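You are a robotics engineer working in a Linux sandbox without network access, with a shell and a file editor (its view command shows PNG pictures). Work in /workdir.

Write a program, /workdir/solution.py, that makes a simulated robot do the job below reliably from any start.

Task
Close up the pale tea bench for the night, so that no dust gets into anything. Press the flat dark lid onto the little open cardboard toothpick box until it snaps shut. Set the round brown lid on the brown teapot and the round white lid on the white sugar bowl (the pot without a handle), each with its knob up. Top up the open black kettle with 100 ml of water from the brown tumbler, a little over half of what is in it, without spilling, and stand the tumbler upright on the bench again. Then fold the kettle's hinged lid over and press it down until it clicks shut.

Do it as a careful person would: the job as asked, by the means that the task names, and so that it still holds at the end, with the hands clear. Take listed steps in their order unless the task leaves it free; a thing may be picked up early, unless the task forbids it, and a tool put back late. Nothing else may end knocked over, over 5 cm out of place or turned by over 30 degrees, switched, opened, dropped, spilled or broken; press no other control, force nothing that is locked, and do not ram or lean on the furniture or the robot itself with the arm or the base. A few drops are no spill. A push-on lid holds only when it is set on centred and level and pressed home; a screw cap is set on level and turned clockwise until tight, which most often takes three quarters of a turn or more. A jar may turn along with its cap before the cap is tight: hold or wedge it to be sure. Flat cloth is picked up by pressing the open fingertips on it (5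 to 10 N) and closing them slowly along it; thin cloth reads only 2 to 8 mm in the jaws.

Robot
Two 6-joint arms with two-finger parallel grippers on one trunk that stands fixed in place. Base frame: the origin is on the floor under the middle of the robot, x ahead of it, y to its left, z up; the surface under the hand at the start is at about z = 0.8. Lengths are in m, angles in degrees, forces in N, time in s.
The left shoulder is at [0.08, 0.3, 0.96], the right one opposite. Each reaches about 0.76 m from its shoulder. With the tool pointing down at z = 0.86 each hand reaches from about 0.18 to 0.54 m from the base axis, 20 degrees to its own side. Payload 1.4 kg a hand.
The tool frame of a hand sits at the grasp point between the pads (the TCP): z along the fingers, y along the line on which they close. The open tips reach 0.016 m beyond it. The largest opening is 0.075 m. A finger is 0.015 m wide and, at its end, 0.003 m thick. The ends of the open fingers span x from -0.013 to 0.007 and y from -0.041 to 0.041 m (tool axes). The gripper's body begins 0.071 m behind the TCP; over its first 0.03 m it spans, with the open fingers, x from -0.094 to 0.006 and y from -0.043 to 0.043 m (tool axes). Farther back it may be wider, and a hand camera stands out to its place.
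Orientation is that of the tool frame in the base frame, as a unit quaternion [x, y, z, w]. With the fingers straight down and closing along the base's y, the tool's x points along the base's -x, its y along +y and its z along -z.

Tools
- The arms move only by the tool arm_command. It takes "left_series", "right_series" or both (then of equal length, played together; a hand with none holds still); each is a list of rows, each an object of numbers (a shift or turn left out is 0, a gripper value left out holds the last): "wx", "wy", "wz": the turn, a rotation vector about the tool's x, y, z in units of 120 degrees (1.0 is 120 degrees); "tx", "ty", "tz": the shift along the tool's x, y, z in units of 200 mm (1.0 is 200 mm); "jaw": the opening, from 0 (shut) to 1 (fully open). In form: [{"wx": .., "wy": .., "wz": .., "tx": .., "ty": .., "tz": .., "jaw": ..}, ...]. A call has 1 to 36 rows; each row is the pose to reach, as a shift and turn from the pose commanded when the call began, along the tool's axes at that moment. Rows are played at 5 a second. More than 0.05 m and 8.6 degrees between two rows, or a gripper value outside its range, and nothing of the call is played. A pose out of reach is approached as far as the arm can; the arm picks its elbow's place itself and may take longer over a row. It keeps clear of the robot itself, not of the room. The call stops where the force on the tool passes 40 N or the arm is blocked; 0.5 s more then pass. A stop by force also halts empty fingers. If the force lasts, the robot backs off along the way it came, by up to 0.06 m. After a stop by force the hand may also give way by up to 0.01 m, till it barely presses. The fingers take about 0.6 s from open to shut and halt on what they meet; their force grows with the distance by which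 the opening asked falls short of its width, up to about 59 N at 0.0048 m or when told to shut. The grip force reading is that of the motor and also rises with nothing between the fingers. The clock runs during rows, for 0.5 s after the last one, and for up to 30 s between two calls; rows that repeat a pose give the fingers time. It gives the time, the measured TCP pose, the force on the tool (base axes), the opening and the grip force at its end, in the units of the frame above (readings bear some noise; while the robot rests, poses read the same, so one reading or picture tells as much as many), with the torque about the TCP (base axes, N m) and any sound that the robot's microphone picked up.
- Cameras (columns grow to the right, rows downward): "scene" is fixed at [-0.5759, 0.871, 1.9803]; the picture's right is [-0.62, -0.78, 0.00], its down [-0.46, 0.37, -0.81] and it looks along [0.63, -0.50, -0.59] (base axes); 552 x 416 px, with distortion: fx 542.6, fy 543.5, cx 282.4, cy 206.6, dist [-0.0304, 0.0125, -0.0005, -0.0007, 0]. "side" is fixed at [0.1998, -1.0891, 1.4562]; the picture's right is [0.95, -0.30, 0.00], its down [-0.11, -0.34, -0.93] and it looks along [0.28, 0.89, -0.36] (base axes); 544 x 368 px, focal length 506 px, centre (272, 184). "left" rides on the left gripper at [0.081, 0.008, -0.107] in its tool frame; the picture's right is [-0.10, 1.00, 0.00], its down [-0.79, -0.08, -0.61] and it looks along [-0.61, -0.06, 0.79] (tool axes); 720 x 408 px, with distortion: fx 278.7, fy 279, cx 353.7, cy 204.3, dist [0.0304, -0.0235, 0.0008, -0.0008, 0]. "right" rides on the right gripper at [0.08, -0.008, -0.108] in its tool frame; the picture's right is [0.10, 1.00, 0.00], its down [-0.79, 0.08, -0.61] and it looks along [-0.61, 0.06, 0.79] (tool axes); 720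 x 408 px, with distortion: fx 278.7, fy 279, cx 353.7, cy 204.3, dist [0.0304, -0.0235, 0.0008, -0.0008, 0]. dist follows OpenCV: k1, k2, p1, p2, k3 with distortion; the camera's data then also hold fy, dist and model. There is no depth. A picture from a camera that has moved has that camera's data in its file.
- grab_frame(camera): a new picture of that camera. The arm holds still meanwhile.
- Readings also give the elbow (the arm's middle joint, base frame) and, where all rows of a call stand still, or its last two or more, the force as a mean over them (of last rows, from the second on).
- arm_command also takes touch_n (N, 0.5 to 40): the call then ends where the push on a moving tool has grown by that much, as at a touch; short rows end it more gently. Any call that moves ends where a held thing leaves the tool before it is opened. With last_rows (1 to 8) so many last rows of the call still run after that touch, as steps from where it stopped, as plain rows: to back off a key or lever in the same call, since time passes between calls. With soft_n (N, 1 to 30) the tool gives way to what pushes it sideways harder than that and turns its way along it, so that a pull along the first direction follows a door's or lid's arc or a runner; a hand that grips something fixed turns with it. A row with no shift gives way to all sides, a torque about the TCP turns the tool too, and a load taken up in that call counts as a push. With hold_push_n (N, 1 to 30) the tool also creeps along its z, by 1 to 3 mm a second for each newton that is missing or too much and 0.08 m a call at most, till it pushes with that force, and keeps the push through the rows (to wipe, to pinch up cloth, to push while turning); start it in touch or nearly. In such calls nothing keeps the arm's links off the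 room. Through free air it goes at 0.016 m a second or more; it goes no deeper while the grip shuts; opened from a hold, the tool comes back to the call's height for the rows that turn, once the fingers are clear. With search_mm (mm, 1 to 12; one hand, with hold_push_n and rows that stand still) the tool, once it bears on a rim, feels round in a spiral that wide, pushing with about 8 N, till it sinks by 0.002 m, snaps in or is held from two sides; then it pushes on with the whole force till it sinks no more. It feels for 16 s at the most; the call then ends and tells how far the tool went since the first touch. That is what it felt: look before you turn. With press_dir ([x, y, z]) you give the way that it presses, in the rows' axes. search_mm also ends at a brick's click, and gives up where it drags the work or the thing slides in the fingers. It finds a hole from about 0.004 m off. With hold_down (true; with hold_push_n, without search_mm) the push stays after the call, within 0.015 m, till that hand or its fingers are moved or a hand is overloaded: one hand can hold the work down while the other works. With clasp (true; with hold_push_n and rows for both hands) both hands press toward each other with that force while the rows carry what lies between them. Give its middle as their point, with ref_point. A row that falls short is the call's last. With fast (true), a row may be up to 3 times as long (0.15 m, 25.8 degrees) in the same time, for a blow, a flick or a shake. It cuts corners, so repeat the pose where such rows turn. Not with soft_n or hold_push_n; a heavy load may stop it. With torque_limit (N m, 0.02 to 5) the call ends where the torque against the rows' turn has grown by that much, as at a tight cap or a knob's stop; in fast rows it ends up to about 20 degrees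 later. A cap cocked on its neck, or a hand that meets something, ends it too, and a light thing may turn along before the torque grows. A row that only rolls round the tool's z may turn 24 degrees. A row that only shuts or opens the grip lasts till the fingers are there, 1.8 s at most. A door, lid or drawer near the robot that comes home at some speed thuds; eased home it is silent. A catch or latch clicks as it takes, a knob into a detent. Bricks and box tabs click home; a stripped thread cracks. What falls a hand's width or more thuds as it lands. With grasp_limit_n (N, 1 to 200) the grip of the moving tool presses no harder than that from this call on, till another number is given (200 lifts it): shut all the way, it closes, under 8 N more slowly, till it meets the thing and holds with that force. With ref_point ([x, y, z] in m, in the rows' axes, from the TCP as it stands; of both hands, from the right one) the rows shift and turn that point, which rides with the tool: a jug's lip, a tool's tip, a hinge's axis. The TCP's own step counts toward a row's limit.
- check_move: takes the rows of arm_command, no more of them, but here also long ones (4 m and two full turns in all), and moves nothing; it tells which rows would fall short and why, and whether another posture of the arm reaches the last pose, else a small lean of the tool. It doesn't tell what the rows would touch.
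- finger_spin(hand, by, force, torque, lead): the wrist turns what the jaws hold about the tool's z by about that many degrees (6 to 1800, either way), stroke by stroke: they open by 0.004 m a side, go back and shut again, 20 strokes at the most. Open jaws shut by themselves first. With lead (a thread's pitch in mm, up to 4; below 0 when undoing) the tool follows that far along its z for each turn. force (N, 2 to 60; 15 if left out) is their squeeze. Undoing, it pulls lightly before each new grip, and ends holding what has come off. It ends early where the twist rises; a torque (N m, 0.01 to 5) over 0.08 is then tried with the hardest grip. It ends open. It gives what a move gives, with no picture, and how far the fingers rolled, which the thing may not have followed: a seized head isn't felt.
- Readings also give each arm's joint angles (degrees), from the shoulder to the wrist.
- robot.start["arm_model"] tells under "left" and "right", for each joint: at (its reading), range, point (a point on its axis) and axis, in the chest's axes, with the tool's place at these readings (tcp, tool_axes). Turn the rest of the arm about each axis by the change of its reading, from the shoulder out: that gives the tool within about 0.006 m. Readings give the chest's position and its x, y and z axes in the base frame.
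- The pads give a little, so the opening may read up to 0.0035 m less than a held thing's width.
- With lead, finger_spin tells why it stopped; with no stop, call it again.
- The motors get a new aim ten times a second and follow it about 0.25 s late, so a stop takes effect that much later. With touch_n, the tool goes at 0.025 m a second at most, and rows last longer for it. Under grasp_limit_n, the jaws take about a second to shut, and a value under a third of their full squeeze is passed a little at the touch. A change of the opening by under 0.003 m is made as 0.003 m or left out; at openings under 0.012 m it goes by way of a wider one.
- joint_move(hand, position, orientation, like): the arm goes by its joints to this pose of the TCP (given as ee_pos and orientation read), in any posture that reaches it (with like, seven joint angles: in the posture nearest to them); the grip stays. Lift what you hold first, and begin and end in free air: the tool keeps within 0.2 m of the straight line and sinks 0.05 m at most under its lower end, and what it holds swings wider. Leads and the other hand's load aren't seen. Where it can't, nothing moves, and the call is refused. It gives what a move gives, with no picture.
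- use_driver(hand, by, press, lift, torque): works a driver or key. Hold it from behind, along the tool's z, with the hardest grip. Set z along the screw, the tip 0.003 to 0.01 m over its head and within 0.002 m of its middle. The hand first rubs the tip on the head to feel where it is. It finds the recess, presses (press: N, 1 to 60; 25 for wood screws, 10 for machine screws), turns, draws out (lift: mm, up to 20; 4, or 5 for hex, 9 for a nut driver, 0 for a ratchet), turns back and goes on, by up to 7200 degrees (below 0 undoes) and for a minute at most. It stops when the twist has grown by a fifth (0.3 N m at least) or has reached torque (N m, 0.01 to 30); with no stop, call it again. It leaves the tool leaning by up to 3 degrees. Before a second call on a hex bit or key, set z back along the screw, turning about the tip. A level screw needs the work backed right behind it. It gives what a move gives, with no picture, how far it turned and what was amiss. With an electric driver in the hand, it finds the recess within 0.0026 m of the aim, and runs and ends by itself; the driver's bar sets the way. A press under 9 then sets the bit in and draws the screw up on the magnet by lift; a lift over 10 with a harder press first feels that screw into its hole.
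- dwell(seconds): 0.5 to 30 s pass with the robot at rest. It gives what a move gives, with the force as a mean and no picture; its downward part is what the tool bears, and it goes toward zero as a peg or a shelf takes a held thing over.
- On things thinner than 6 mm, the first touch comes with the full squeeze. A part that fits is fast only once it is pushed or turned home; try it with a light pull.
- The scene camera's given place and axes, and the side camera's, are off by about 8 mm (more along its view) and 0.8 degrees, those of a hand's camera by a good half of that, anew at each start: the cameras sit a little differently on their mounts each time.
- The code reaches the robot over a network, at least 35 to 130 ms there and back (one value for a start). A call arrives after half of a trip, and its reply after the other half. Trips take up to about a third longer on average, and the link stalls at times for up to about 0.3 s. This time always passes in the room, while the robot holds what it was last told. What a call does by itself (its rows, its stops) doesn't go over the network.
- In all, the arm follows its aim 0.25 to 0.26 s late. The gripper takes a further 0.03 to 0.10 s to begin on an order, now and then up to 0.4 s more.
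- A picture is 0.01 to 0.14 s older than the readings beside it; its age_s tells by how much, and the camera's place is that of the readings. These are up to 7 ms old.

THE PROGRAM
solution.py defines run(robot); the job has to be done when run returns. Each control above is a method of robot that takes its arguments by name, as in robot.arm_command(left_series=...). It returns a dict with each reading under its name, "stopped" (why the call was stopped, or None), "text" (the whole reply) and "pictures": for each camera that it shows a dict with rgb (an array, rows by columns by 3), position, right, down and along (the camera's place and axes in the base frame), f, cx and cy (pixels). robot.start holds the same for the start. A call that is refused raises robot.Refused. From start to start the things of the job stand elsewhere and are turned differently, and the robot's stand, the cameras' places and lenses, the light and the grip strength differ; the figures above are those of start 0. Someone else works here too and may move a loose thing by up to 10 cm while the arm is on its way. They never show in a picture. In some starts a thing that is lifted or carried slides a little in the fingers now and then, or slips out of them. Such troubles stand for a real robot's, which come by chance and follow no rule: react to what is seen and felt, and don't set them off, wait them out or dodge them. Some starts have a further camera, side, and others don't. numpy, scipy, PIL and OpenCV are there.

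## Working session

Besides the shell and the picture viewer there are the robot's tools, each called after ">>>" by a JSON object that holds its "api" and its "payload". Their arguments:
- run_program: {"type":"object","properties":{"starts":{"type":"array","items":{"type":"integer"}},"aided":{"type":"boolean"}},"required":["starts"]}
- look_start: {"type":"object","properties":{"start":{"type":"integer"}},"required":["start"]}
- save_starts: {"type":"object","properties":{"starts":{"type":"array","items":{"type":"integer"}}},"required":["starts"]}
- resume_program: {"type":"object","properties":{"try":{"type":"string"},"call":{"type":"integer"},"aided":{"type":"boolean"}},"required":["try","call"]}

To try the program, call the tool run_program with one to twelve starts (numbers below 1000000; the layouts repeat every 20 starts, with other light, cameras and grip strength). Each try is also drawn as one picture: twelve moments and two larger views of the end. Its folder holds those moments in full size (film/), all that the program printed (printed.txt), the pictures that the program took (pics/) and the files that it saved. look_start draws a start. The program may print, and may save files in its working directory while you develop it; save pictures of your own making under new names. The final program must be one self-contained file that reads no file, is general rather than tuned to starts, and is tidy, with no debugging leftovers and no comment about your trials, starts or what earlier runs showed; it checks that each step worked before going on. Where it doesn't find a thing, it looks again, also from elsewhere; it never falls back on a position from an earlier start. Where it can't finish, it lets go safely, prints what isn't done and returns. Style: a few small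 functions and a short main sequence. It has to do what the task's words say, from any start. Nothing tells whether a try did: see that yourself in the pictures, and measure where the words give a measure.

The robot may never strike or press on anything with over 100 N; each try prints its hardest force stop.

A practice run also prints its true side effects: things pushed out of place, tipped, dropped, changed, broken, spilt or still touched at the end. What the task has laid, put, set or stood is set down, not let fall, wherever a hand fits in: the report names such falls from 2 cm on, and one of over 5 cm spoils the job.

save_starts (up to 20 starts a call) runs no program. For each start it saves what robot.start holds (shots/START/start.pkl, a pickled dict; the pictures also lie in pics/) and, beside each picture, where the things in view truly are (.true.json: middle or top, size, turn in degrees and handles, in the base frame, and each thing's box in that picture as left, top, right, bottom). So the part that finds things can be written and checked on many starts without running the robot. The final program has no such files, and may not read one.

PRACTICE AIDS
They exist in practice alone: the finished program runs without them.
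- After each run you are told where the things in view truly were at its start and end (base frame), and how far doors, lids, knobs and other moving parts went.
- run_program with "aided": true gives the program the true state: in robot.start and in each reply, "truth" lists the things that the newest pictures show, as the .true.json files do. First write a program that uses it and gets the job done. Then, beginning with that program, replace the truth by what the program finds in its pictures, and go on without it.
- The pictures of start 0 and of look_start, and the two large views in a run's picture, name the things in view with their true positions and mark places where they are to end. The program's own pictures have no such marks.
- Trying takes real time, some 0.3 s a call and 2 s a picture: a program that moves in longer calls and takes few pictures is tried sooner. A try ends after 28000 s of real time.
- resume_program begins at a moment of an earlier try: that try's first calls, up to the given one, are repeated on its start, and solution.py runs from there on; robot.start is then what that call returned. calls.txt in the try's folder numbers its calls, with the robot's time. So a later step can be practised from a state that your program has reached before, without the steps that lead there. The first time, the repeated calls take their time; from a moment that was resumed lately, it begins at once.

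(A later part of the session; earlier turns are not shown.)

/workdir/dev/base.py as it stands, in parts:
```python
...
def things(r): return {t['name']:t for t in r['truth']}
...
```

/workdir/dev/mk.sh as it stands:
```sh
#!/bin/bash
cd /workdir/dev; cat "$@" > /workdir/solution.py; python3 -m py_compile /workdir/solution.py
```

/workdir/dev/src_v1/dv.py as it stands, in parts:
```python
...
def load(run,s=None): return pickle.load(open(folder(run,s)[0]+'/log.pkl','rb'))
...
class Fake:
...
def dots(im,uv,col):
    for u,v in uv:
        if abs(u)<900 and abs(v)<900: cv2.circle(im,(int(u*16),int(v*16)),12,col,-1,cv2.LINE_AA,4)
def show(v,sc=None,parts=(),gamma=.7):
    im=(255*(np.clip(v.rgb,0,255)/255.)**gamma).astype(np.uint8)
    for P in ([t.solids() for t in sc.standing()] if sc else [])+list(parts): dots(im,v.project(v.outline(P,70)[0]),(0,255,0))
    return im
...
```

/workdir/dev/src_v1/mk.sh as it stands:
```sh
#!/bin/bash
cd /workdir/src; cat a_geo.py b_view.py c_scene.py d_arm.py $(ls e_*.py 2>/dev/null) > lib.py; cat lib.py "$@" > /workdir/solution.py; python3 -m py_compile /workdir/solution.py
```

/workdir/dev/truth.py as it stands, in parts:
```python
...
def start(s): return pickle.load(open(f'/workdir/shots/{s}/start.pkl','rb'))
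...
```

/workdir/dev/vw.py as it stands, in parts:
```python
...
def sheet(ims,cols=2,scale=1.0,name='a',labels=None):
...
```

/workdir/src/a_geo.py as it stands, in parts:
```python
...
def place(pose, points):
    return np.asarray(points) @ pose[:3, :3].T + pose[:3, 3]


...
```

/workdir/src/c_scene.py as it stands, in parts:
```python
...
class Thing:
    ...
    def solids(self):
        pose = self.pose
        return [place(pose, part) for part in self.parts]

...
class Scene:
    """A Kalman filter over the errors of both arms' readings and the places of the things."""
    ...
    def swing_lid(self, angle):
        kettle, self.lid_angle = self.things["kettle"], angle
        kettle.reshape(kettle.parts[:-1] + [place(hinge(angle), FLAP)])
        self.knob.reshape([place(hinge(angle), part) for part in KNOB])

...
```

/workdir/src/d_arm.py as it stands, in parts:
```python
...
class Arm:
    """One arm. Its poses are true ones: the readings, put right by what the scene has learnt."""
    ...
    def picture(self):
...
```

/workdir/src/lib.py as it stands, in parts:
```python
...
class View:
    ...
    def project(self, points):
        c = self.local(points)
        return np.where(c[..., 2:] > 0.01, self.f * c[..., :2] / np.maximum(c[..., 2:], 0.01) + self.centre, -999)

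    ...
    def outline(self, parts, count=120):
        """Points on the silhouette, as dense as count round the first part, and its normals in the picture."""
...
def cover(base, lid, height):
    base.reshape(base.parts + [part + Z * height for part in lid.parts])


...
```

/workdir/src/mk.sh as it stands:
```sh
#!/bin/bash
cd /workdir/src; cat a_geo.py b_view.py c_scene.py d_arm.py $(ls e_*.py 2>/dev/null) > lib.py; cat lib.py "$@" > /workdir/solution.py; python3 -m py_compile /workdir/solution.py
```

```bash
cd /workdir/src; cat e_job.py e_pour.py
```

```text
# ---------------------------------------------------------------- finding, picking up and setting down

VIEWPOINTS = [(40, 0.24, 0.24, 20), (25, 0.27, 0.32, 25), (22, 0.28, 0.26, 52), (5, 0.22, 0.22, 15), (55, 0.27, 0.2, 10),
              (-10, 0.25, 0.25, 15), (45, 0.3, 0.3, 45), (20, 0.28, 0.2, 0), (5, 0.32, 0.3, 45)]


def rise(pose, height):
    return shift(z=height) @ pose


def survey(scene, wanted, least=0):
    """Looks over the bench with both hands, from ever new viewpoints, until the wanted things are found."""
    for count, (heading, radius, height, lean) in enumerate(VIEWPOINTS):
        if count >= least and all(thing.sure for thing in wanted):
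            break
        for arm in scene.arms:
            with suppress(Trouble):
                arm.go(arm.around(-heading * np.sign(arm.pivots[0, 1]), radius, BENCH + height, lean))
                scene.look(arm)
                if heading > 30:
                    arm.park()
    for arm in scene.arms:
        arm.park()
    missing = [thing.name for thing in wanted if not thing.sure]
    if missing:
        raise Trouble("can't find the " + " or the ".join(missing))


def strain(arm, poses, but=(), width=None):
    """How awkward it is for the arm to go through these poses; infinite if it can't."""
    postures = [arm.solve(arm.around(arm.heading(poses[0][:3, 3]), 0.35, BENCH + 0.1, 20), arm.zero)]
    for pose in poses:
        postures.append(arm.solve(pose, postures[-1]))
        if postures[-1] is None:
            return np.inf
    postures = np.array(postures[1:])
    room = arm.clearance(postures, but, width, landing=True)
    margin = np.degrees(np.minimum(postures - arm.limits[:, 0], arm.limits[:, 1] - postures).min(0))
    cramp = (np.maximum(0, 1 - margin / [20, 20, 35, 10, 30, 15]) ** 2).sum()
    twist = norm((postures[0] - arm.limits.mean(1))[4:] * [1, 0.5]) ** 2
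    return 6 * cramp + twist + 4 * max(0, 1 - room / 0.025) if room > 0.002 else np.inf


def cheapest(plans):
    return min(plans, key=lambda plan: plan[0])


def best_plan(plans):
    cost, plan = cheapest(plans)
    if cost == np.inf:
        raise Trouble("no way is within reach and clear of the other things")
    return plan


def confirm(arm, thing):
    """Looks at a thing; tells whether it is still where it was thought to be."""
    before = thing.pose
    return arm.scene.look(arm, thing) and norm(gap(before, thing.pose) * [1, 1, 1, 0.05, 0.05, 0.05]) < 0.015


def grasp(arm, thing, grip, width, squeeze, backs):
    """Closes the fingers at a pose in the thing's frame, and looks again from these distances on the way."""
    arm.set_jaws(min(JAW, width + 0.024))
    start = thing.pose @ grip @ shift(z=-backs[0])
    arm.go(start)
    for back in backs:
        arm.settle(thing.pose @ grip @ shift(z=-back), 3, tries=3)
        if not confirm(arm, thing):
            arm.line(start)
            raise Trouble(f"the {thing.name} isn't where it was")
    arm.line(thing.pose @ grip, 0.5)
    arm.settle(thing.pose @ grip, 1.2, 2)
    arm.set_jaws(0, grasp_limit_n=squeeze)
    if abs(arm.width - width) > 0.004:
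        let_go(arm)
        raise Trouble(f"the fingers missed the {thing.name}")


def lift(arm, thing, weight):
    """Takes up what the fingers have closed on."""
    pose = arm.pose
    arm.thing, arm.held = thing, inv(pose) @ thing.pose
    thing.stands = thing.loose = False
    arm.bear(Z * weight)
    arm.line(rise(pose, 0.03), 0.5)
    check_hold(arm)


def check_hold(arm):
    """Sees how the held thing sits in the fingers now."""
    prior = np.diag(np.r_[np.array([4, 1.5, 4]) / 1000, np.radians([3, 8, 3])] ** 2)
    centred = [place(arm.held, part) for part in arm.thing.parts]
    for starts in ([(0, 0, 0)], grid([-0.006, 0, 0.006], [-0.006, 0, 0.006], [-0.2, 0, 0.2])):
        if arm.width < 0.006:
            break
        view = arm.picture()
        view.pose, view.free = arm.mount, view.unladen
        fit = max((Fit(view, centred, arm.thing.cue, arm.thing.rough, np.eye(4), prior, np.r_[x, 0, z, 0, pitch, 0],
                       (10, 8, 6, 4, 3, 3)) for x, z, pitch in starts), key=lambda fit: fit.quality)
        if fit.good(0.7 if len(starts) == 1 else 0.55, 0.3):
            arm.held = fit.pose @ arm.held
            return
        arm.set_jaws(0)
    raise Trouble(f"the {arm.thing.name} has slipped")


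def lower(arm, pose):
    """Sets the held thing down on a pose from just above; returns how far above it has come to rest."""
    goal = pose @ inv(arm.held)
    arm.line(rise(goal, 0.014), 0.5)
    arm.settle(rise(goal, 0.014), 1, 3)
    for height in (0.008, 0.003, -0.002, -0.004):
        arm.line(rise(goal, height), 0.4)
    return arm.pose[2, 3] - goal[2, 3]


def let_go(arm, back=0.06):
    arm.relax()
    arm.set_jaws(min(JAW, max(arm.width, 0.02) + 0.02))
    arm.thing = None
    arm.line(arm.pose @ shift(z=-back), 0.6)


def put_back(arm):
    """Stands the held thing where it came from, or on the nearest free spot."""
    thing = arm.thing
    spots = sorted(grid(*[np.linspace(-0.08, 0.08, 9)] * 2), key=norm)
    poses = (shift(*spot) @ thing.pose for spot in spots)
    pose = next((pose for pose in poses if strain(arm, [pose @ inv(arm.held)]) < np.inf), thing.pose)
    arm.go(rise(pose @ inv(arm.held), 0.04), 0.6)
    with suppress(Trouble):
        check_hold(arm)
    lower(arm, pose)
    arm.scene.state[thing.slot[:2]] = pose[:2, 3]
    thing.stands = thing.loose = True
    let_go(arm, 0.08)
    arm.scene.look(arm, thing)


def press(arm, sound, newtons):
    """Presses straight down, harder and harder, until the sound is heard."""
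    for _ in range(0, newtons, 3):
        if sound not in arm.scene.heard:
            arm.bear(-3 * Z)
    arm.relax()
    return sound in arm.scene.heard


# ---------------------------------------------------------------- the loose lids

def lid_grips(lid):
    """Ways to hold a lid, as (penalty, the tool's pose in the lid's frame, width)."""
    if lid.period:
        return [((lean / 20) ** 2 + 20 * width,
                 shift(z=0.002 + 0.004 * np.sin(np.radians(lean))) @ pointing(yaw, lean) @ shift(-0.001, 0, -0.016), width)
                for yaw, width in ((0, 0.037), (90, 0.062)) for lean in (0, 15, 30, 40)]
    knob = lid.parts[-1]
    widest = knob[knob[:, 0] == knob[:, 0].max()].mean(0)
    return [((lean / 30) ** 2, shift(z=widest[2]) @ pointing(0, lean) @ shift(-0.001, 0, -0.0095), 2 * widest[0] - 0.001)
            for lean in (0, 15, 30, 40, 48, 55)]


def hovering(tool):
    return rise(tool, 0.065 - 0.025 * abs(np.sin(np.radians(tilt(tool))))) @ shift(z=-0.01)


def seatings(arm, lid, base, height, grip, width):
    """The turns in which a lid so held can go on its base, as (cost, its pose in the base's frame)."""
    seats = [shift(z=height) @ turn(Z, angle) for angle in range(0, 360, lid.period or 15)]
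    tools = [base.pose @ seat @ grip for seat in seats]
    return [(strain(arm, [tool, hovering(tool)], [lid, base], width + 0.015), seat) for tool, seat in zip(tools, seats)]


def plan_lid(scene, lid, base, height):
    plans = []
    for arm in scene.arms:
        for penalty, grip, width in lid_grips(lid):
            grips = [turn(Z, angle) @ grip for angle in range(0, 360, lid.period or 15)]
            cost, grip = cheapest((strain(arm, [lid.pose @ grip, lid.pose @ grip @ shift(z=-0.06)], [lid],
                                          min(JAW, width + 0.024)), grip) for grip in grips)
            if cost < np.inf:
                cost += penalty + cheapest(seatings(arm, lid, base, height, grip, width))[0]
            plans.append((cost, (arm, grip, width)))
    return best_plan(plans)


def fetch_lid(scene, lid, base, height, squeeze):
    arm, grip, width = plan_lid(scene, lid, base, height)
    grasp(arm, lid, grip, width, squeeze, (0.06, 0.022))
    lift(arm, lid, 0.5)
    return arm


def bring_over(arm, base, height):
    """Carries the held lid to just over its base, wherever that is by now; returns the pose it is to have."""
    for _ in range(4):
        seat = best_plan(seatings(arm, arm.thing, base, height, inv(arm.held), arm.width))
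        goal = hovering(base.pose @ seat @ inv(arm.held))
        arm.go(goal)
        arm.settle(goal, 3, tries=3)
        check_hold(arm)
        before = base.pose
        if confirm(arm, base):
            return base.pose @ seat
        if norm(gap(before, base.pose)) < 0.01:
            base.sure = False
            survey(arm.scene, [base])
    raise Trouble(f"can't get a clear look at the {base.name}")


def cover(base, lid, height):
    base.reshape(base.parts + [part + Z * height for part in lid.parts])


def shut_box(scene, lid, box):
    arm = fetch_lid(scene, lid, box, 0.013, 25)
    for newtons in (12, 18, 24):
        pose = bring_over(arm, box, 0.013)
        if lower(arm, pose) > -0.004 and press(arm, "snap", newtons):
            let_go(arm)
            return cover(box, lid, 0.013)
        arm.line(rise(arm.pose, 0.03))
    raise Trouble("the box's lid doesn't snap on")


def set_lid(scene, lid, pot):
    height = {"teapot": 0.087, "sugar bowl": 0.058}[pot.name]
    arm = fetch_lid(scene, lid, pot, height, 30)
    for _ in range(3):
        pose = bring_over(arm, pot, height)
        if abs(lower(arm, pose)) < 0.0035:
            let_go(arm)
            return cover(pot, lid, height)
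        arm.line(rise(arm.pose, 0.03))
    raise Trouble(f"the lid doesn't sit on the {pot.name}")


# ---------------------------------------------------------------- pouring

DOSE = 100
LIP = np.array([0, -0.033, 0.13])
TUMBLER_GRIP = shift(z=0.094) @ pointing(0, 70) @ shift(z=-0.007)


def bore(z):
    return 26 + 5.3 * z / 130


def content(level, angle=0.0):
    """The ml in the tumbler, tipped by angle, when the water crosses its axis at level (mm)."""
    z = np.arange(6.05, 130, 0.1)
    cut = np.clip((level - z) / (bore(z) * np.tan(np.radians(angle)) + 0.05), -1, 1)
    return (bore(z) ** 2 * (np.arccos(-cut) + cut * np.sqrt(1 - cut ** 2))).sum() / 1e4


def angle_keeping(ml):
    """The tilt at which the tumbler holds this much, level with its lip."""
    angles = np.arange(89.0, 20, -1)
    return np.interp(ml, [content(130 - bore(130) * np.tan(np.radians(angle)), angle) for angle in angles], angles)


def pouring(kettle, heading, angle):
    """The tumbler's pose with its lip over the kettle. The lip lies to one side of the lower finger, and
    so far in that what creeps back along the wall still drips inside."""
    back = np.interp(angle, [42, 55, 65], [0.03, 0.006, 0])
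    height = np.interp(angle, [42, 55, 65, 78], [0.285, 0.278, 0.264, 0.248])
    lip = kettle.pose @ shift(-0.003, -0.018, height) @ turn(Z, heading) @ shift(y=back)
    return lip @ turn(X, angle) @ frame(-LIP) @ turn(Z, -17)


def mouth_views(arm, tumbler):
    """Poses from which the hand's camera looks down into the tumbler, the steepest first."""
    mouth = place(tumbler.pose, Z * 0.13)
    facing, views = turn(Z, arm.heading(mouth)), []
    for yaw, lean, roll in grid([-30, -15, 0, 15, 30], np.arange(0, 61, 10), [0, -60, 60, -80, 80, -100, 100]):
        turned = facing @ pointing(yaw, lean) @ turn(Z, roll)
        for eye in grid([0, -0.015, -0.03, -0.045], [0, -0.015, 0.015, -0.03, 0.03], [0.11, 0.14]):
            x, y, depth = -place(facing, eye) @ (turned @ arm.mount)[:3, :3]
            if abs(x) < 0.85 * depth and -0.42 * depth < y < (0.1 if abs(x) > 0.7 * depth else -0.3) * depth:
                pose = shift(*mouth + place(facing, eye) - place(turned, arm.mount[:3, 3])) @ turned
                views.append((max(0.2, norm(eye[:2]) / eye[2]) + eye[2] + 0.2 * max(0, -y / depth - 0.2), pose))
    return (pose for _, pose in sorted(views, key=lambda view: view[0]) if strain(arm, [pose]) < 3.5)


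def water_level(view, pose):
    """The height in mm of the water's edge, from its size beside that of the tumbler's mouth; or None."""
    mouth = [lathe((33.3, 130))]
    points, normals = view.outline([place(pose, mouth[0])])
    steps = grid(*[np.linspace(-0.012, 0.012, 25)] * 2, [-0.006, 0, 0.006])
    best = steps[view.contrast(view.project(points + steps[:, None]), normals, "red", 2).argmax()]
    rim = Fit(view, mouth, "red", 0.3, shift(*best) @ pose, spread(5, 0.01))
    view.free = view.free * view.paint([place(rim.pose, lathe((30.5, 130)))], 0)
    levels = np.arange(10.0, 120)
    rings = [view.outline([place(rim.pose, lathe((bore(level), level)))]) for level in levels]
    level = levels[np.argmax([view.contrast(view.project(points), normals, "water", 2) for points, normals in rings])]
    for _ in range(4):
        edge = Fit(view, [lathe((bore(level), level))], "water", 0.5, rim.pose, np.diag([1e-6, 1e-6, 1e-4, 1e-9, 1e-9, 1e-9]),
                   reaches=(4, 3))
        level += edge.step[2] * 800
    return level if rim.good(0.7, 0.4) and edge.good(0.6, 0.4) else None


def measure_water(arm, tumbler):
    """The ml in the standing tumbler."""
    arm.set_jaws(JAW)
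    for pose in islice(mouth_views(arm, tumbler), 0, 9, 4):
        arm.go(pose)
        level = water_level(arm.picture(), tumbler.pose)
        if level:
            return content(level)
    tumbler.sure = False
    raise Trouble("can't see the water in the tumbler")


def plan_pour(scene, tumbler, kettle):
    plans = []
    for arm in scene.arms:
        grips = [turn(Z, arm.heading(tumbler.pose[:3, 3]) + aside) for aside in (0, -15, 15, -30, 30)]
        tools = [frame(tumbler.pose[:3, 3]) @ facing @ TUMBLER_GRIP for facing in grips]
        cost, tool = cheapest((strain(arm, [tool, tool @ shift(z=-0.09), rise(tool, 0.22)], [tumbler]), tool) for tool in tools)
        for heading in range(35, 71, 5):
            poses = [pouring(kettle, heading, angle) @ TUMBLER_GRIP for angle in (42, 55, 70, 80)]
            plans.append((cost + strain(arm, poses, [tumbler]) + abs(heading - 50) / 20, (arm, tool, heading)))
    return best_plan(plans)


def pour(arm, kettle, heading, angle):
    """Tips the held tumbler over the kettle, ever more slowly up to the angle, and brings it back upright."""
    tipped = lambda angle: pouring(kettle, heading, angle) @ inv(arm.held)
    high = rise(arm.pose, 0.19)
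    arm.line(high, 0.6)
    arm.line(tipped(42), 0.5)
    try:
        arm.settle(tipped(42), 4, degrees=1, tries=3)
        for short in (26, 20, 13, 9, 6, 3.5, 2, 1, 0.4, 0, 0, 0, 0):
            if short in (26, 9, 2):
                check_hold(arm)
            arm.line(tipped(max(42, angle - short)), 0.3)
    finally:
        if arm.width > 0.006:
            arm.follow([tipped(55), tipped(42)], 0.5)
            arm.line(high, 0.5)


def top_up(scene, tumbler, kettle):
    """Pours until the level has fallen by the dose. Some water lags behind the tilt; each pour tells how much."""
    lag = 8
    for _ in range(4):
        arm = plan_pour(scene, tumbler, kettle)[0]
        scene.water.append(measure_water(arm, tumbler))
        wanted, left = scene.water[0] - DOSE, scene.water[-1]
        if left < wanted + 9:
            return print(f"Poured {scene.water[0] - left:.0f} ml into the kettle.")
        if len(scene.water) > 1:
            lag = np.clip(lag + left - wanted - 3, 0, 25)
        arm, tool, heading = plan_pour(scene, tumbler, kettle)
        scene.state[tumbler.slot[2]] = np.arctan2(tool[1, 2], tool[0, 2])
        grasp(arm, tumbler, TUMBLER_GRIP, 0.065, 50, (0.09, 0.055))
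        lift(arm, tumbler, 3.7 + left / 100)
        scene.look(arm, kettle)
        if not kettle.sure:
            raise Trouble("the kettle isn't where it was")
        pour(arm, kettle, heading, angle_keeping(wanted - lag))
        put_back(arm)
    raise Trouble("too little water comes out")


# ---------------------------------------------------------------- the kettle's lid

def plan_fold(scene, kettle):
    plans = []
    for arm in scene.arms:
        for yaw, lean in grid([60, 75, 90, 105], [70, 80, 88, 95]):
            grip = shift(-0.0746, 0, 0.022) @ pointing(yaw, lean) @ shift(-0.001, 0, -0.007)
            tools = [kettle.pose @ hinge(angle) @ grip for angle in np.linspace(scene.lid_angle, 0, 4)]
            cost = strain(arm, tools + [tools[0] @ shift(z=-0.07)], [kettle], 0.045)
            plans.append((cost + abs(yaw - 90) / 30 + (lean / 60) ** 2, (arm, grip)))
    return best_plan(plans)


def shut_kettle(scene, kettle):
    """Folds the lid over by its knob and presses it down. If the knob isn't there, the lid may have fallen to."""
    arm, grip = plan_fold(scene, kettle)
    try:
        grasp(arm, scene.knob, hinge(scene.lid_angle) @ grip, 0.021, 20, (0.07, 0.03))
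    except Trouble:
        scene.swing_lid(OPEN - scene.lid_angle)
        raise
    arm.follow([kettle.pose @ hinge(angle) @ grip for angle in np.linspace(scene.lid_angle, 0, 12)], 0.35)
    scene.swing_lid(0)
    clicked = press(arm, "click", 24)
    let_go(arm, 0.07)
    if not (clicked and scene.look(arm, scene.knob)):
        raise Trouble("the kettle's lid isn't shut")


# ---------------------------------------------------------------- the job

STEPS = [("shut the toothpick box", shut_box, "box lid", "box"),
         ("set the lid on the teapot", set_lid, "teapot lid", "teapot"),
         ("set the lid on the sugar bowl", set_lid, "sugar lid", "sugar bowl"),
         ("top up the kettle", top_up, "tumbler", "kettle"),
         ("shut the kettle", shut_kettle, "kettle")]


def withdraw(arm):
    """Empties the hand and takes it out of the way; what has fallen out of it is to be looked for again."""
    if arm.thing:
        arm.set_jaws(0)
        if arm.width > 0.006:
            put_back(arm)
        else:
            arm.thing.sure, arm.thing.loose, arm.thing = False, True, None
    arm.park()


def persist(scene, step, *names):
    """Tries a step until it has worked; tells whether it has."""
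    things, scene.heard = [scene.things[name] for name in names], ""
    for _ in range(7):
        try:
            survey(scene, things)
            step(scene, *things)
            return True
        except Trouble as trouble:
            print("Trouble:", trouble)
        finally:
            for arm in scene.arms:
                with suppress(Trouble):
                    withdraw(arm)
    return False


def run(robot):
    scene = Scene()
    for arm in [Arm(robot, scene, side) for side in ("left", "right")]:
        with suppress(Trouble):
            arm.line(shift(-0.02, 0, 0.04) @ arm.pose)
            arm.line(arm.home)
    with suppress(Trouble):
        survey(scene, scene.things.values(), least=3)
    for done, (_, *step) in enumerate(STEPS):
        if not persist(scene, *step):
            return print("Not done:", "; ".join(step[0] for step in STEPS[done:]))
    print("The tea bench is closed up.")
```

```bash
cd /workdir/src; cat tap.py dv.py t6.py; cat ../dev/truth.py
```

```text
# ---- DEV
import pickle, time, functools
LOG=[]; TRUTH={}; NOTE=[]
np.set_printoptions(precision=1,suppress=True,linewidth=160)
class Tap:
    def __init__(s,robot):
        s.r=robot; s.start=robot.start; s.Refused=robot.Refused; s.n=0; s.t=0; LOG.append(('start',{},robot.start))
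    def __getattr__(s,name):
        f=getattr(s.r,name)
        def call(**kw):
            r=f(**kw); s.n+=1; s.t=r.get('time_s',s.t); q=dict(r)
            for t in r.get('truth',[]) or []: TRUTH[t['name']]=t
            if q.get('pictures'): q['pictures']={c:{**p,'rgb':cv2.imencode('.png',p['rgb'])[1]} for c,p in q['pictures'].items()}
            LOG.append((name,kw,q)); return r
        return call
def mm(a,b): return gap(a,b)*np.r_[[1000]*3,[57.3]*3]
def note(*a): NOTE.append('%d t%.0f p%d '%(ROBOT.n,ROBOT.t,sum(e[0]=='grab_frame' for e in LOG))+' '.join(str(x) for x in a))
def spy(name,show):
    f=globals()[name]
    def g(*a,**k):
        h=getattr(a[0],'held',None)
        try: r=f(*a,**k)
        except Trouble as e: note(name,'TROUBLE',e); raise
        note(name,*show(a,r,h)); return r
    globals()[name]=g
spy('confirm',lambda a,r,h:(a[1].name,r,a[1].pose[:2,3]*1000))
spy('grasp',lambda a,r,h:(a[0].side,a[1].name,'w%.1f'%(a[0].width*1000),'lean%.0f'%(180-tilt(a[0].pose)),mm(a[1].pose@a[2],a[0].pose)))
spy('check_hold',lambda a,r,h:(mm(h,a[0].held),))
spy('lower',lambda a,r,h:('%.1f'%(r*1000),mm(a[1],a[0].pose@a[0].held),a[0].force))
spy('press',lambda a,r,h:(r,a[0].scene.heard))
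spy('let_go',lambda a,r,h:())
spy('survey',lambda a,r,h:())
spy('measure_water',lambda a,r,h:('%.1f'%r,))
spy('pour',lambda a,r,h:(a[2],'%.1f'%a[3]))
_pic=Arm.picture
def _picture(arm):
    v=_pic(arm); sc=arm.scene
    LOG.append(('mark',{},dict(side=arm.side,state=sc.state.copy(),cov=sc.cov.astype('f4'),q=[a.q for a in sc.arms],w=[a.width for a in sc.arms],thing=arm.thing and arm.thing.name,held=arm.held,lid=sc.lid_angle,
        flags={n:(t.stands,t.sure,t.loose,len(t.parts)) for n,t in sc.things.items()})))
    return v
Arm.picture=_picture
_run=run
def run(robot):
    global ROBOT
    ROBOT=Tap(robot)
    try: _run(ROBOT)
    finally: pickle.dump(LOG,open('log.pkl','wb')); open('notes.txt','w').write('\n'.join(NOTE)+'\n')
import sys,glob,pickle,time; sys.path.insert(0,'/workdir/dev')
from lib import *
from vw import sheet,plot
np.set_printoptions(precision=1,suppress=True,linewidth=200)
NAMES={'kettle':'kettle base','teapot':'brown teapot','tumbler':'smoked tumbler','teapot lid':'teapot lid','sugar lid':'sugar bowl lid','sugar bowl':'sugar bowl','box lid':'toothpick box lid','box':'empty toothpick box'}
MD=np.r_[[1000]*3,[57.3]*3]
def folder(run,s=None): return sorted(glob.glob(f'/workdir/runs/{int(run):03d}_start{"*" if s is None else s}'))
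def load(run,s=None): return pickle.load(open(folder(run,s)[0]+'/log.pkl','rb'))
def runstarts(run): return sorted(int(d.split('start')[1]) for d in folder(run))
def decode(r): return {**r,'pictures':{c:{**p,'rgb':cv2.imdecode(p['rgb'],1)} for c,p in r['pictures'].items()}}
class Fake:
    def __init__(s,st): s.start=st
    def grab_frame(s,camera): return decode(s.frame)
def replay(L):
    "yields (scene, arm, truth) at each picture; arm.picture() gives it"
    r=Fake(L[0][2]); sc=Scene(); arms={s:Arm(r,sc,s) for s in('left','right')}; T={t['name']:t for t in r.start.get('truth',[])}
    for name,kw,q in L[1:]:
        if name=='mark': continue
        for t in q.get('truth',[]) or []: T[t['name']]=t
        if name=='grab_frame':
            if kw['camera'] in arms: r.frame=q; yield sc,arms[kw['camera']],T
        elif 'left_ee_pos' in q:
            for a in arms.values(): a.read(q)
def dots(im,uv,col):
    for u,v in uv:
        if abs(u)<900 and abs(v)<900: cv2.circle(im,(int(u*16),int(v*16)),12,col,-1,cv2.LINE_AA,4)
def show(v,sc=None,parts=(),gamma=.7):
    im=(255*(np.clip(v.rgb,0,255)/255.)**gamma).astype(np.uint8)
    for P in ([t.solids() for t in sc.standing()] if sc else [])+list(parts): dots(im,v.project(v.outline(P,70)[0]),(0,255,0))
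    return im
def terr(t,T):
    u=T.get(NAMES[t.name])
    if not u: return np.full(3,np.nan)
    c=np.array(u['centre'][:2]); 
    if t.name=='teapot': c=c+.003*np.array([np.cos(np.radians(u['yaw'])),np.sin(np.radians(u['yaw']))])
    dy=(np.degrees(t.scene.state[t.slot][2])-u['yaw']+t.period/2)%t.period-t.period/2 if t.period else 0
    return np.r_[(t.pose[:2,3]-c)*1000,dy]
def pics(run,s=None): return [decode(q)['pictures'][kw['camera']]['rgb'] for n,kw,q in load(run,s) if n=='grab_frame']
def gam(i,g=.6): return (255*(i/255.)**g).astype(np.uint8)
def moves(L):
    "yields (index, arm, kw, reply) after each arm_command, with arm.command tracked"
    r=Fake(L[0][2]); sc=Scene(); arms={s:Arm(r,sc,s) for s in('left','right')}; n=0
    for name,kw,q in L[1:]:
        if name=='mark': continue
        n+=1
        if 'left_ee_pos' in q:
            for a in arms.values(): a.read(q)
        for s,a in arms.items():
            if name=='arm_command' and s+'_series' in kw:
                w=kw[s+'_series'][-1]; a.command=a.reading if q['stopped'] else a.command@nudge(np.eye(4),np.array([w[k] for k in('tx','ty','tz','wx','wy','wz')])*np.repeat([.2,np.radians(120)],3)); yield n,a,kw,q
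from t2 import *
def world(s):
    r=Fake(truth.start(s)); sc=Scene(); arms=[Arm(r,sc,x) for x in('left','right')]; setall(sc,truth.truth(s))
    for a in arms: a.q=a.solve(a.home)
    for t in sc.things.values(): t.sure=True
    return sc
if __name__=='__main__':
  for s in truth.starts():
    sc=world(s); T=sc.things; t0=time.time(); o=[]
    for l,b,h in(('box lid','box',.013),('teapot lid','teapot',.087),('sugar lid','sugar bowl',.058)):
        try: p=plan_lid(sc,T[l],T[b],h); o.append((p[0].side[0],round(180-tilt(p[1])),round(p[2]*1000))); T[l].stands=False; cover(T[b],T[l],h)
        except Trouble: o.append('FAIL')
    try: p=plan_pour(sc,T['tumbler'],T['kettle']); o.append((p[0].side[0],p[2],len(list(islice(mouth_views(p[0],T['tumbler']),9)))))
    except Trouble: o.append('FAIL')
    try: p=plan_fold(sc,T['kettle']); o.append((p[0].side[0],round(180-tilt(p[1])),round(np.degrees(np.arctan2(p[1][1,2],p[1][0,2])))))
    except Trouble: o.append('FAIL')
    print(s,*o,round(time.time()-t0))
import json,os,pickle
def truth(s):
    th={}
    for c in ['scene','left','right','side']:
        f=f'/workdir/shots/{s}/pics/000_{c}.true.json'
        if os.path.exists(f):
            for t in json.load(open(f))['things']: th[t['name']]=t
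    return th
def start(s): return pickle.load(open(f'/workdir/shots/{s}/start.pkl','rb'))
def starts(): return sorted(map(int,os.listdir('/workdir/shots')))
```

```bash
cd /workdir/src; ./mk.sh tap.py
```

```text
(no output)
```

>>> {"api": "run_program", "payload": {"starts": [0], "aided": true}}

```text
start 0: the program ran to its end; ended at 555 s after 319 calls; force stops 0; side effects: none; picture: runs/016_start0/film.png
truly, at the start (base frame, m): empty toothpick box middle [0.433, 0.215, 0.81], turned -91.0 degrees; teapot lid middle [0.351, -0.04, 0.816], turned -91.0 degrees; brown teapot middle [0.592, -0.22, 0.847], turned -1.0 degrees; sugar bowl lid middle [0.344, 0.075, 0.818], turned -73.0 degrees; sugar bowl middle [0.651, -0.088, 0.832], turned 97.0 degrees; smoked tumbler middle [0.53, 0.33, 0.865], turned 90.0 degrees; kettle middle [0.59, 0.137, 0.914], turned -90.0 degrees; tea bench top [0.53, -0.1, 0.8], turned 90.0 degrees; kettle lid middle [0.591, 0.115, 1.072], turned to 82.0 degrees (shut 0.0, open 82.0); toothpick box lid middle [0.38, 0.23, 0.804], turned 90.0 degrees; white guest towel middle [0.424, 0.39, 0.812], its own corners [[0.478, 0.328, 0.803], [0.481, 0.333, 0.809], [0.503, 0.347, 0.807], [0.479, 0.326, 0.819]], 29% lying open; blue teacup middle [0.45, -0.5, 0.836], turned -140.0 degrees; kettle switch middle [0.493, 0.113, 0.838], turned to 0.0 degrees (shut 0.0, open 14.0); kettle base middle [0.59, 0.168, 0.811], turned -90.0 degrees; tea tray middle [0.49, -0.59, 0.825], turned 90.0 degrees; towel warmer switch middle [0.538, 0.59, 0.834], turned to -7.0 degrees (shut -7.0, open 7.0)
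truly, at the end (base frame, m): empty toothpick box middle [0.419, 0.222, 0.81], turned -96.0 degrees; teapot lid middle [0.351, -0.04, 0.816], turned -91.0 degrees; brown teapot middle [0.592, -0.22, 0.847], turned -1.0 degrees; sugar bowl lid middle [0.344, 0.075, 0.818], turned -73.0 degrees; sugar bowl middle [0.651, -0.088, 0.832], turned 97.0 degrees; smoked tumbler middle [0.53, 0.33, 0.865], turned 90.0 degrees; kettle middle [0.59, 0.137, 0.914], turned -90.0 degrees; tea bench top [0.53, -0.1, 0.8], turned 90.0 degrees; kettle lid middle [0.591, 0.115, 1.072], turned to 82.0 degrees (shut 0.0, open 82.0); toothpick box lid middle [0.396, 0.218, 0.815], turned 96.0 degrees; white guest towel middle [0.424, 0.39, 0.812], its own corners [[0.478, 0.328, 0.803], [0.481, 0.333, 0.809], [0.503, 0.347, 0.807], [0.479, 0.326, 0.819]], 29% lying open; blue teacup middle [0.45, -0.5, 0.836], turned -140.0 degrees; kettle switch middle [0.493, 0.113, 0.838], turned to 0.0 degrees (shut 0.0, open 14.0); kettle base middle [0.59, 0.168, 0.811], turned -90.0 degrees; tea tray middle [0.49, -0.59, 0.825], turned 90.0 degrees; towel warmer switch middle [0.538, 0.59, 0.834], turned to -7.0 degrees (shut -7.0, open 7.0)
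truly, parts that move: kettle lid turns from 0 (shut) to 82 (open) degrees: 82 at the start, 82 to 82 on the way, 82 at the end; kettle switch turns from 0 (shut) to 14 (open) degrees: 0 at the start, 0 to 0 on the way, 0 at the end; towel warmer switch turns from -7 (shut) to 7 (open) degrees: -7 at the start, -7 to -7 on the way, -7 at the end; teapot cupboard left door turns from 0 (shut) to 95 (open) degrees: 0 at the start, 0 to 0 on the way, 0 at the end
Trouble: the left arm was stopped: stopped in row 3 (left hand): the arm was blocked (hand on something outside); the commanded pose is now the measured one
Trouble: the box lid isn't where it was
Trouble: can't find the box lid or the box
Trouble: can't find the box lid or the box
Trouble: can't find the box lid or the box
Trouble: can't find the box lid or the box
Trouble: can't find the box lid or the box
Not done: shut the toothpick box; set the lid on the teapot; set the lid on the sugar bowl; top up the kettle; shut the kettle
```

```bash
cd /workdir/runs/016_start0; head -30 notes.txt; head -40 calls.txt | cut -c1-200
```

```text
20 t37 p6 survey
20 t37 p6 survey
24 t43 p7 confirm box lid True [383.4 227.4]
26 t44 p8 confirm box lid True [382.7 227.9]
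30 t49 p8 grasp left box lid w61.8 lean30 [ 0.   0.2 -0.4  0.1  0.2 -0.2]
35 t53 p10 check_hold [-6.6 -0.1 -3.5 -0.2 -2.  -0. ]
40 t57 p12 check_hold [ 3.9 -0.1  1.4  0.4 14.  -0. ]
41 t57 p13 confirm box True [436.2 212.3]
47 t64 p13 lower 8.4 [16.1 -2.3  9.3 -0.1 -4.1  0.1] [-2.1 -0.3 13.1]
52 t71 p13 press False 
55 t73 p14 check_hold [ 0.4  0.3 -0.5 -0.8  6.6  0.9]
56 t73 p15 confirm box True [441.2 209.1]
64 t81 p15 lower 9.9 [14.8 -4.8 10.6 -1.6 -3.7  0.5] [-2.6  0.8 12.1]
70 t89 p15 press TROUBLE the left arm was stopped: stopped in row 3 (left hand): the arm was blocked (hand on something outside); the commanded pose is now the measured one
73 t93 p16 check_hold [-0.1  0.   0.   0.1  0.2  0.1]
88 t105 p16 lower 17.4 [ 2.9 -0.9 17.6 -0.2 -1.   0. ] [-1.5 -0.7 10. ]
91 t110 p16 let_go
93 t114 p17 survey
97 t119 p18 confirm box lid False [382.8 227.5]
98 t120 p18 grasp TROUBLE the box lid isn't where it was
143 t210 p36 survey TROUBLE can't find the box lid or the box
187 t296 p54 survey TROUBLE can't find the box lid or the box
231 t382 p72 survey TROUBLE can't find the box lid or the box
275 t468 p90 survey TROUBLE can't find the box lid or the box
319 t555 p108 survey TROUBLE can't find the box lid or the box
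1 1.4 s arm_command
2 3.6 s arm_command
3 4.8 s arm_command
4 7.0 s arm_command
5 9.8 s arm_command
6 9.9 s grab_frame
7 14.2 s arm_command
8 17.0 s arm_command
9 17.1 s grab_frame
10 20.5 s arm_command
11 23.0 s arm_command
12 23.1 s grab_frame
13 26.5 s arm_command
14 26.6 s grab_frame
15 28.9 s arm_command
16 29.0 s grab_frame
17 31.3 s arm_command
18 31.4 s grab_frame
19 34.4 s arm_command
20 37.4 s arm_command
21 39.2 s arm_command
22 41.9 s arm_command
23 42.7 s arm_command
24 42.8 s grab_frame
25 44.0 s arm_command
26 44.1 s grab_frame
27 45.4 s arm_command
28 46.2 s arm_command
29 47.0 s arm_command
30 49.2 s arm_command
31 50.4 s arm_command
32 51.6 s arm_command
33 51.7 s grab_frame
34 53.1 s arm_command
35 53.2 s grab_frame
36 54.8 s arm_command
37 55.6 s arm_command
38 55.7 s grab_frame
39 57.1 s arm_command
40 57.2 s grab_frame
```

View /workdir/runs/016_start0/film.png

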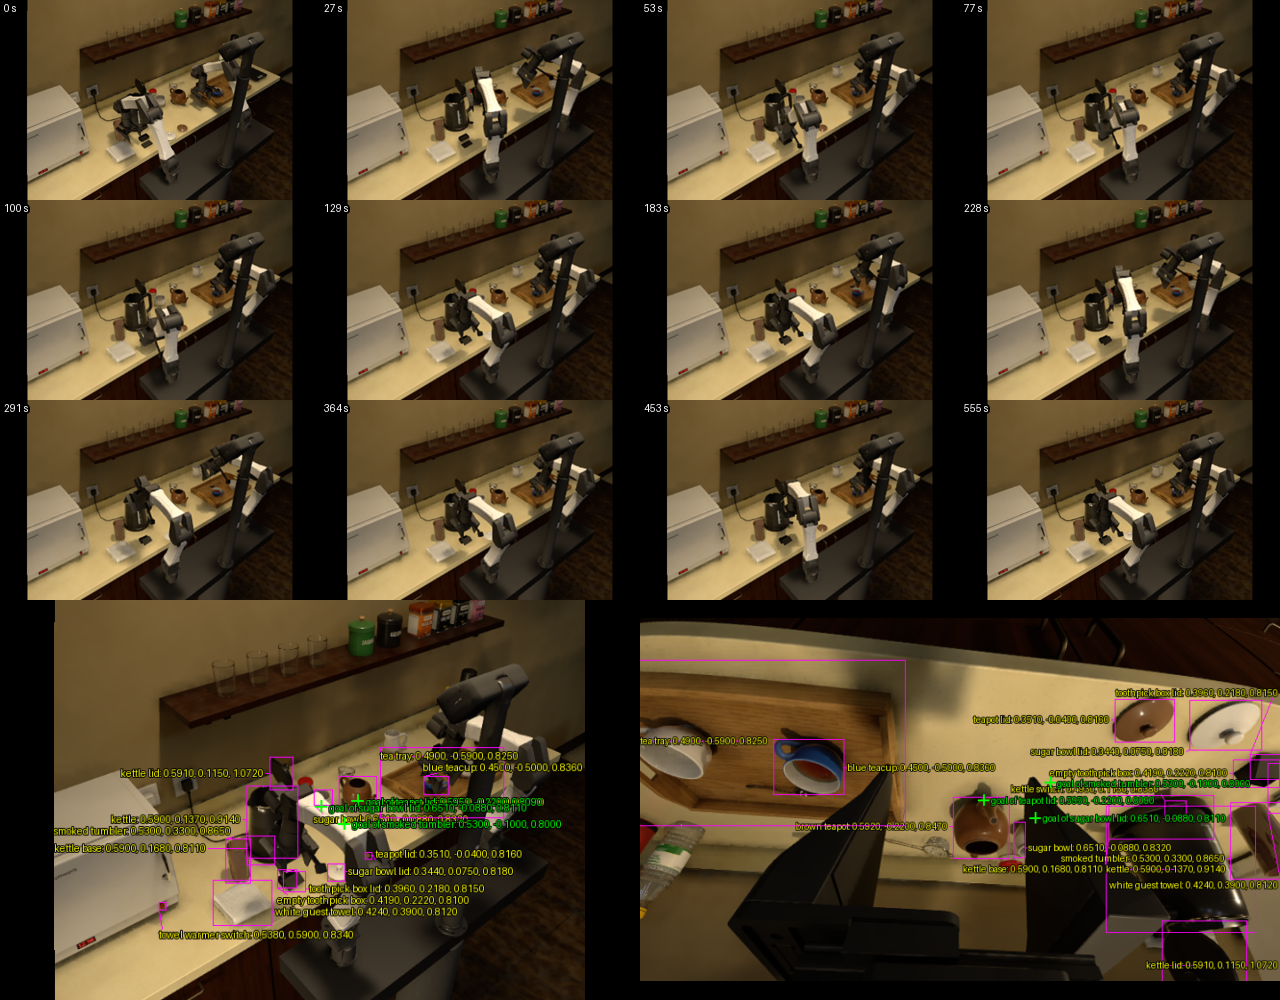

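```bash
cd /workdir/src; cat > mv.py <<'E'
"mv.py run start i j k... : pictures with overlays of the marks (state before the picture is used) and after"
from dv import *
def marks(run,s):
    L=load(run,s); r=Fake(L[0][2]); sc=Scene(); arms={x:Arm(r,sc,x) for x in('left','right')}; T={t['name']:t for t in r.start.get('truth',[])}; n=0
    for name,kw,q in L[1:]:
        if name=='mark':
            sc.state=q['state'].copy(); sc.cov=q['cov'].astype(float); n+=1
            for a,qq,w in zip(sc.arms,q['q'],q['w']): a.q=qq; a.width=w; a.thing=None
            a=arms[q['side']]; a.thing=q['thing'] and sc.things[q['thing']]; a.held=q['held']
            if q['lid']!=sc.lid_angle: sc.swing_lid(q['lid'])
            for k,(st,su,lo,np_) in q['flags'].items():
                t=sc.things[k]; t.stands,t.sure,t.loose=st,su,lo
                if np_>len(t.parts):
                    l,h={'box':('box lid',.013),'teapot':('teapot lid',.087),'sugar bowl':('sugar lid',.058)}[k]; cover(t,sc.things[l],h)
            yield n,sc,a,T
        else:
            for t in q.get('truth',[]) or []: T[t['name']]=t
            if name=='grab_frame': r.frame=q
def overlay(sc,a,g=.5,knob=False):
    v=a.picture(); im=show(v,sc,[sc.knob.solids()] if knob else [],gamma=g)
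    if a.thing: dots(im,v.project(v.outline([place(a.pose,p) for p in a.load],70)[0]),(255,0,0))
    return im
if __name__=='__main__':
    run,s=sys.argv[1:3]; want=list(map(int,sys.argv[3:])); ims=[]
    for n,sc,a,T in marks(run,s):
        if n in want:
            im=overlay(sc,a,knob=n>20); cv2.putText(im,str(n)+a.side[0],(5,20),0,.7,(255,255,0),2); ims.append(im)
        elif a.bench_colour is None: a.picture()
    sheet(ims,2)
E
grep -n "def sheet" -A8 ../dev/vw.py; python3 mv.py 16 0 8 9 10 11 12 14
```

```text
6:def sheet(ims,cols=2,scale=1.0,name='a',labels=None):
7-    h=max(i.shape[0] for i in ims); w=max(i.shape[1] for i in ims); out=[]
8-    for k,i in enumerate(ims):
9-        if i.ndim==2: i=np.dstack([i]*3)
10-        c=np.zeros((h,w,3),np.uint8); c[:i.shape[0],:i.shape[1]]=i
11-        c=cv2.resize(c,None,fx=scale,fy=scale,interpolation=cv2.INTER_CUBIC if scale>1 else cv2.INTER_AREA)
12-        cv2.putText(c,str(labels[k] if labels else k),(4,16),0,0.5,(0,255,255),1); out.append(c)
13-    while len(out)%cols: out.append(out[0]*0)
14-    cv2.imwrite(f'/workdir/view/{name}.png',np.vstack([np.hstack(out[i:i+cols]) for i in range(0,len(out),cols)])[...,::-1])
```

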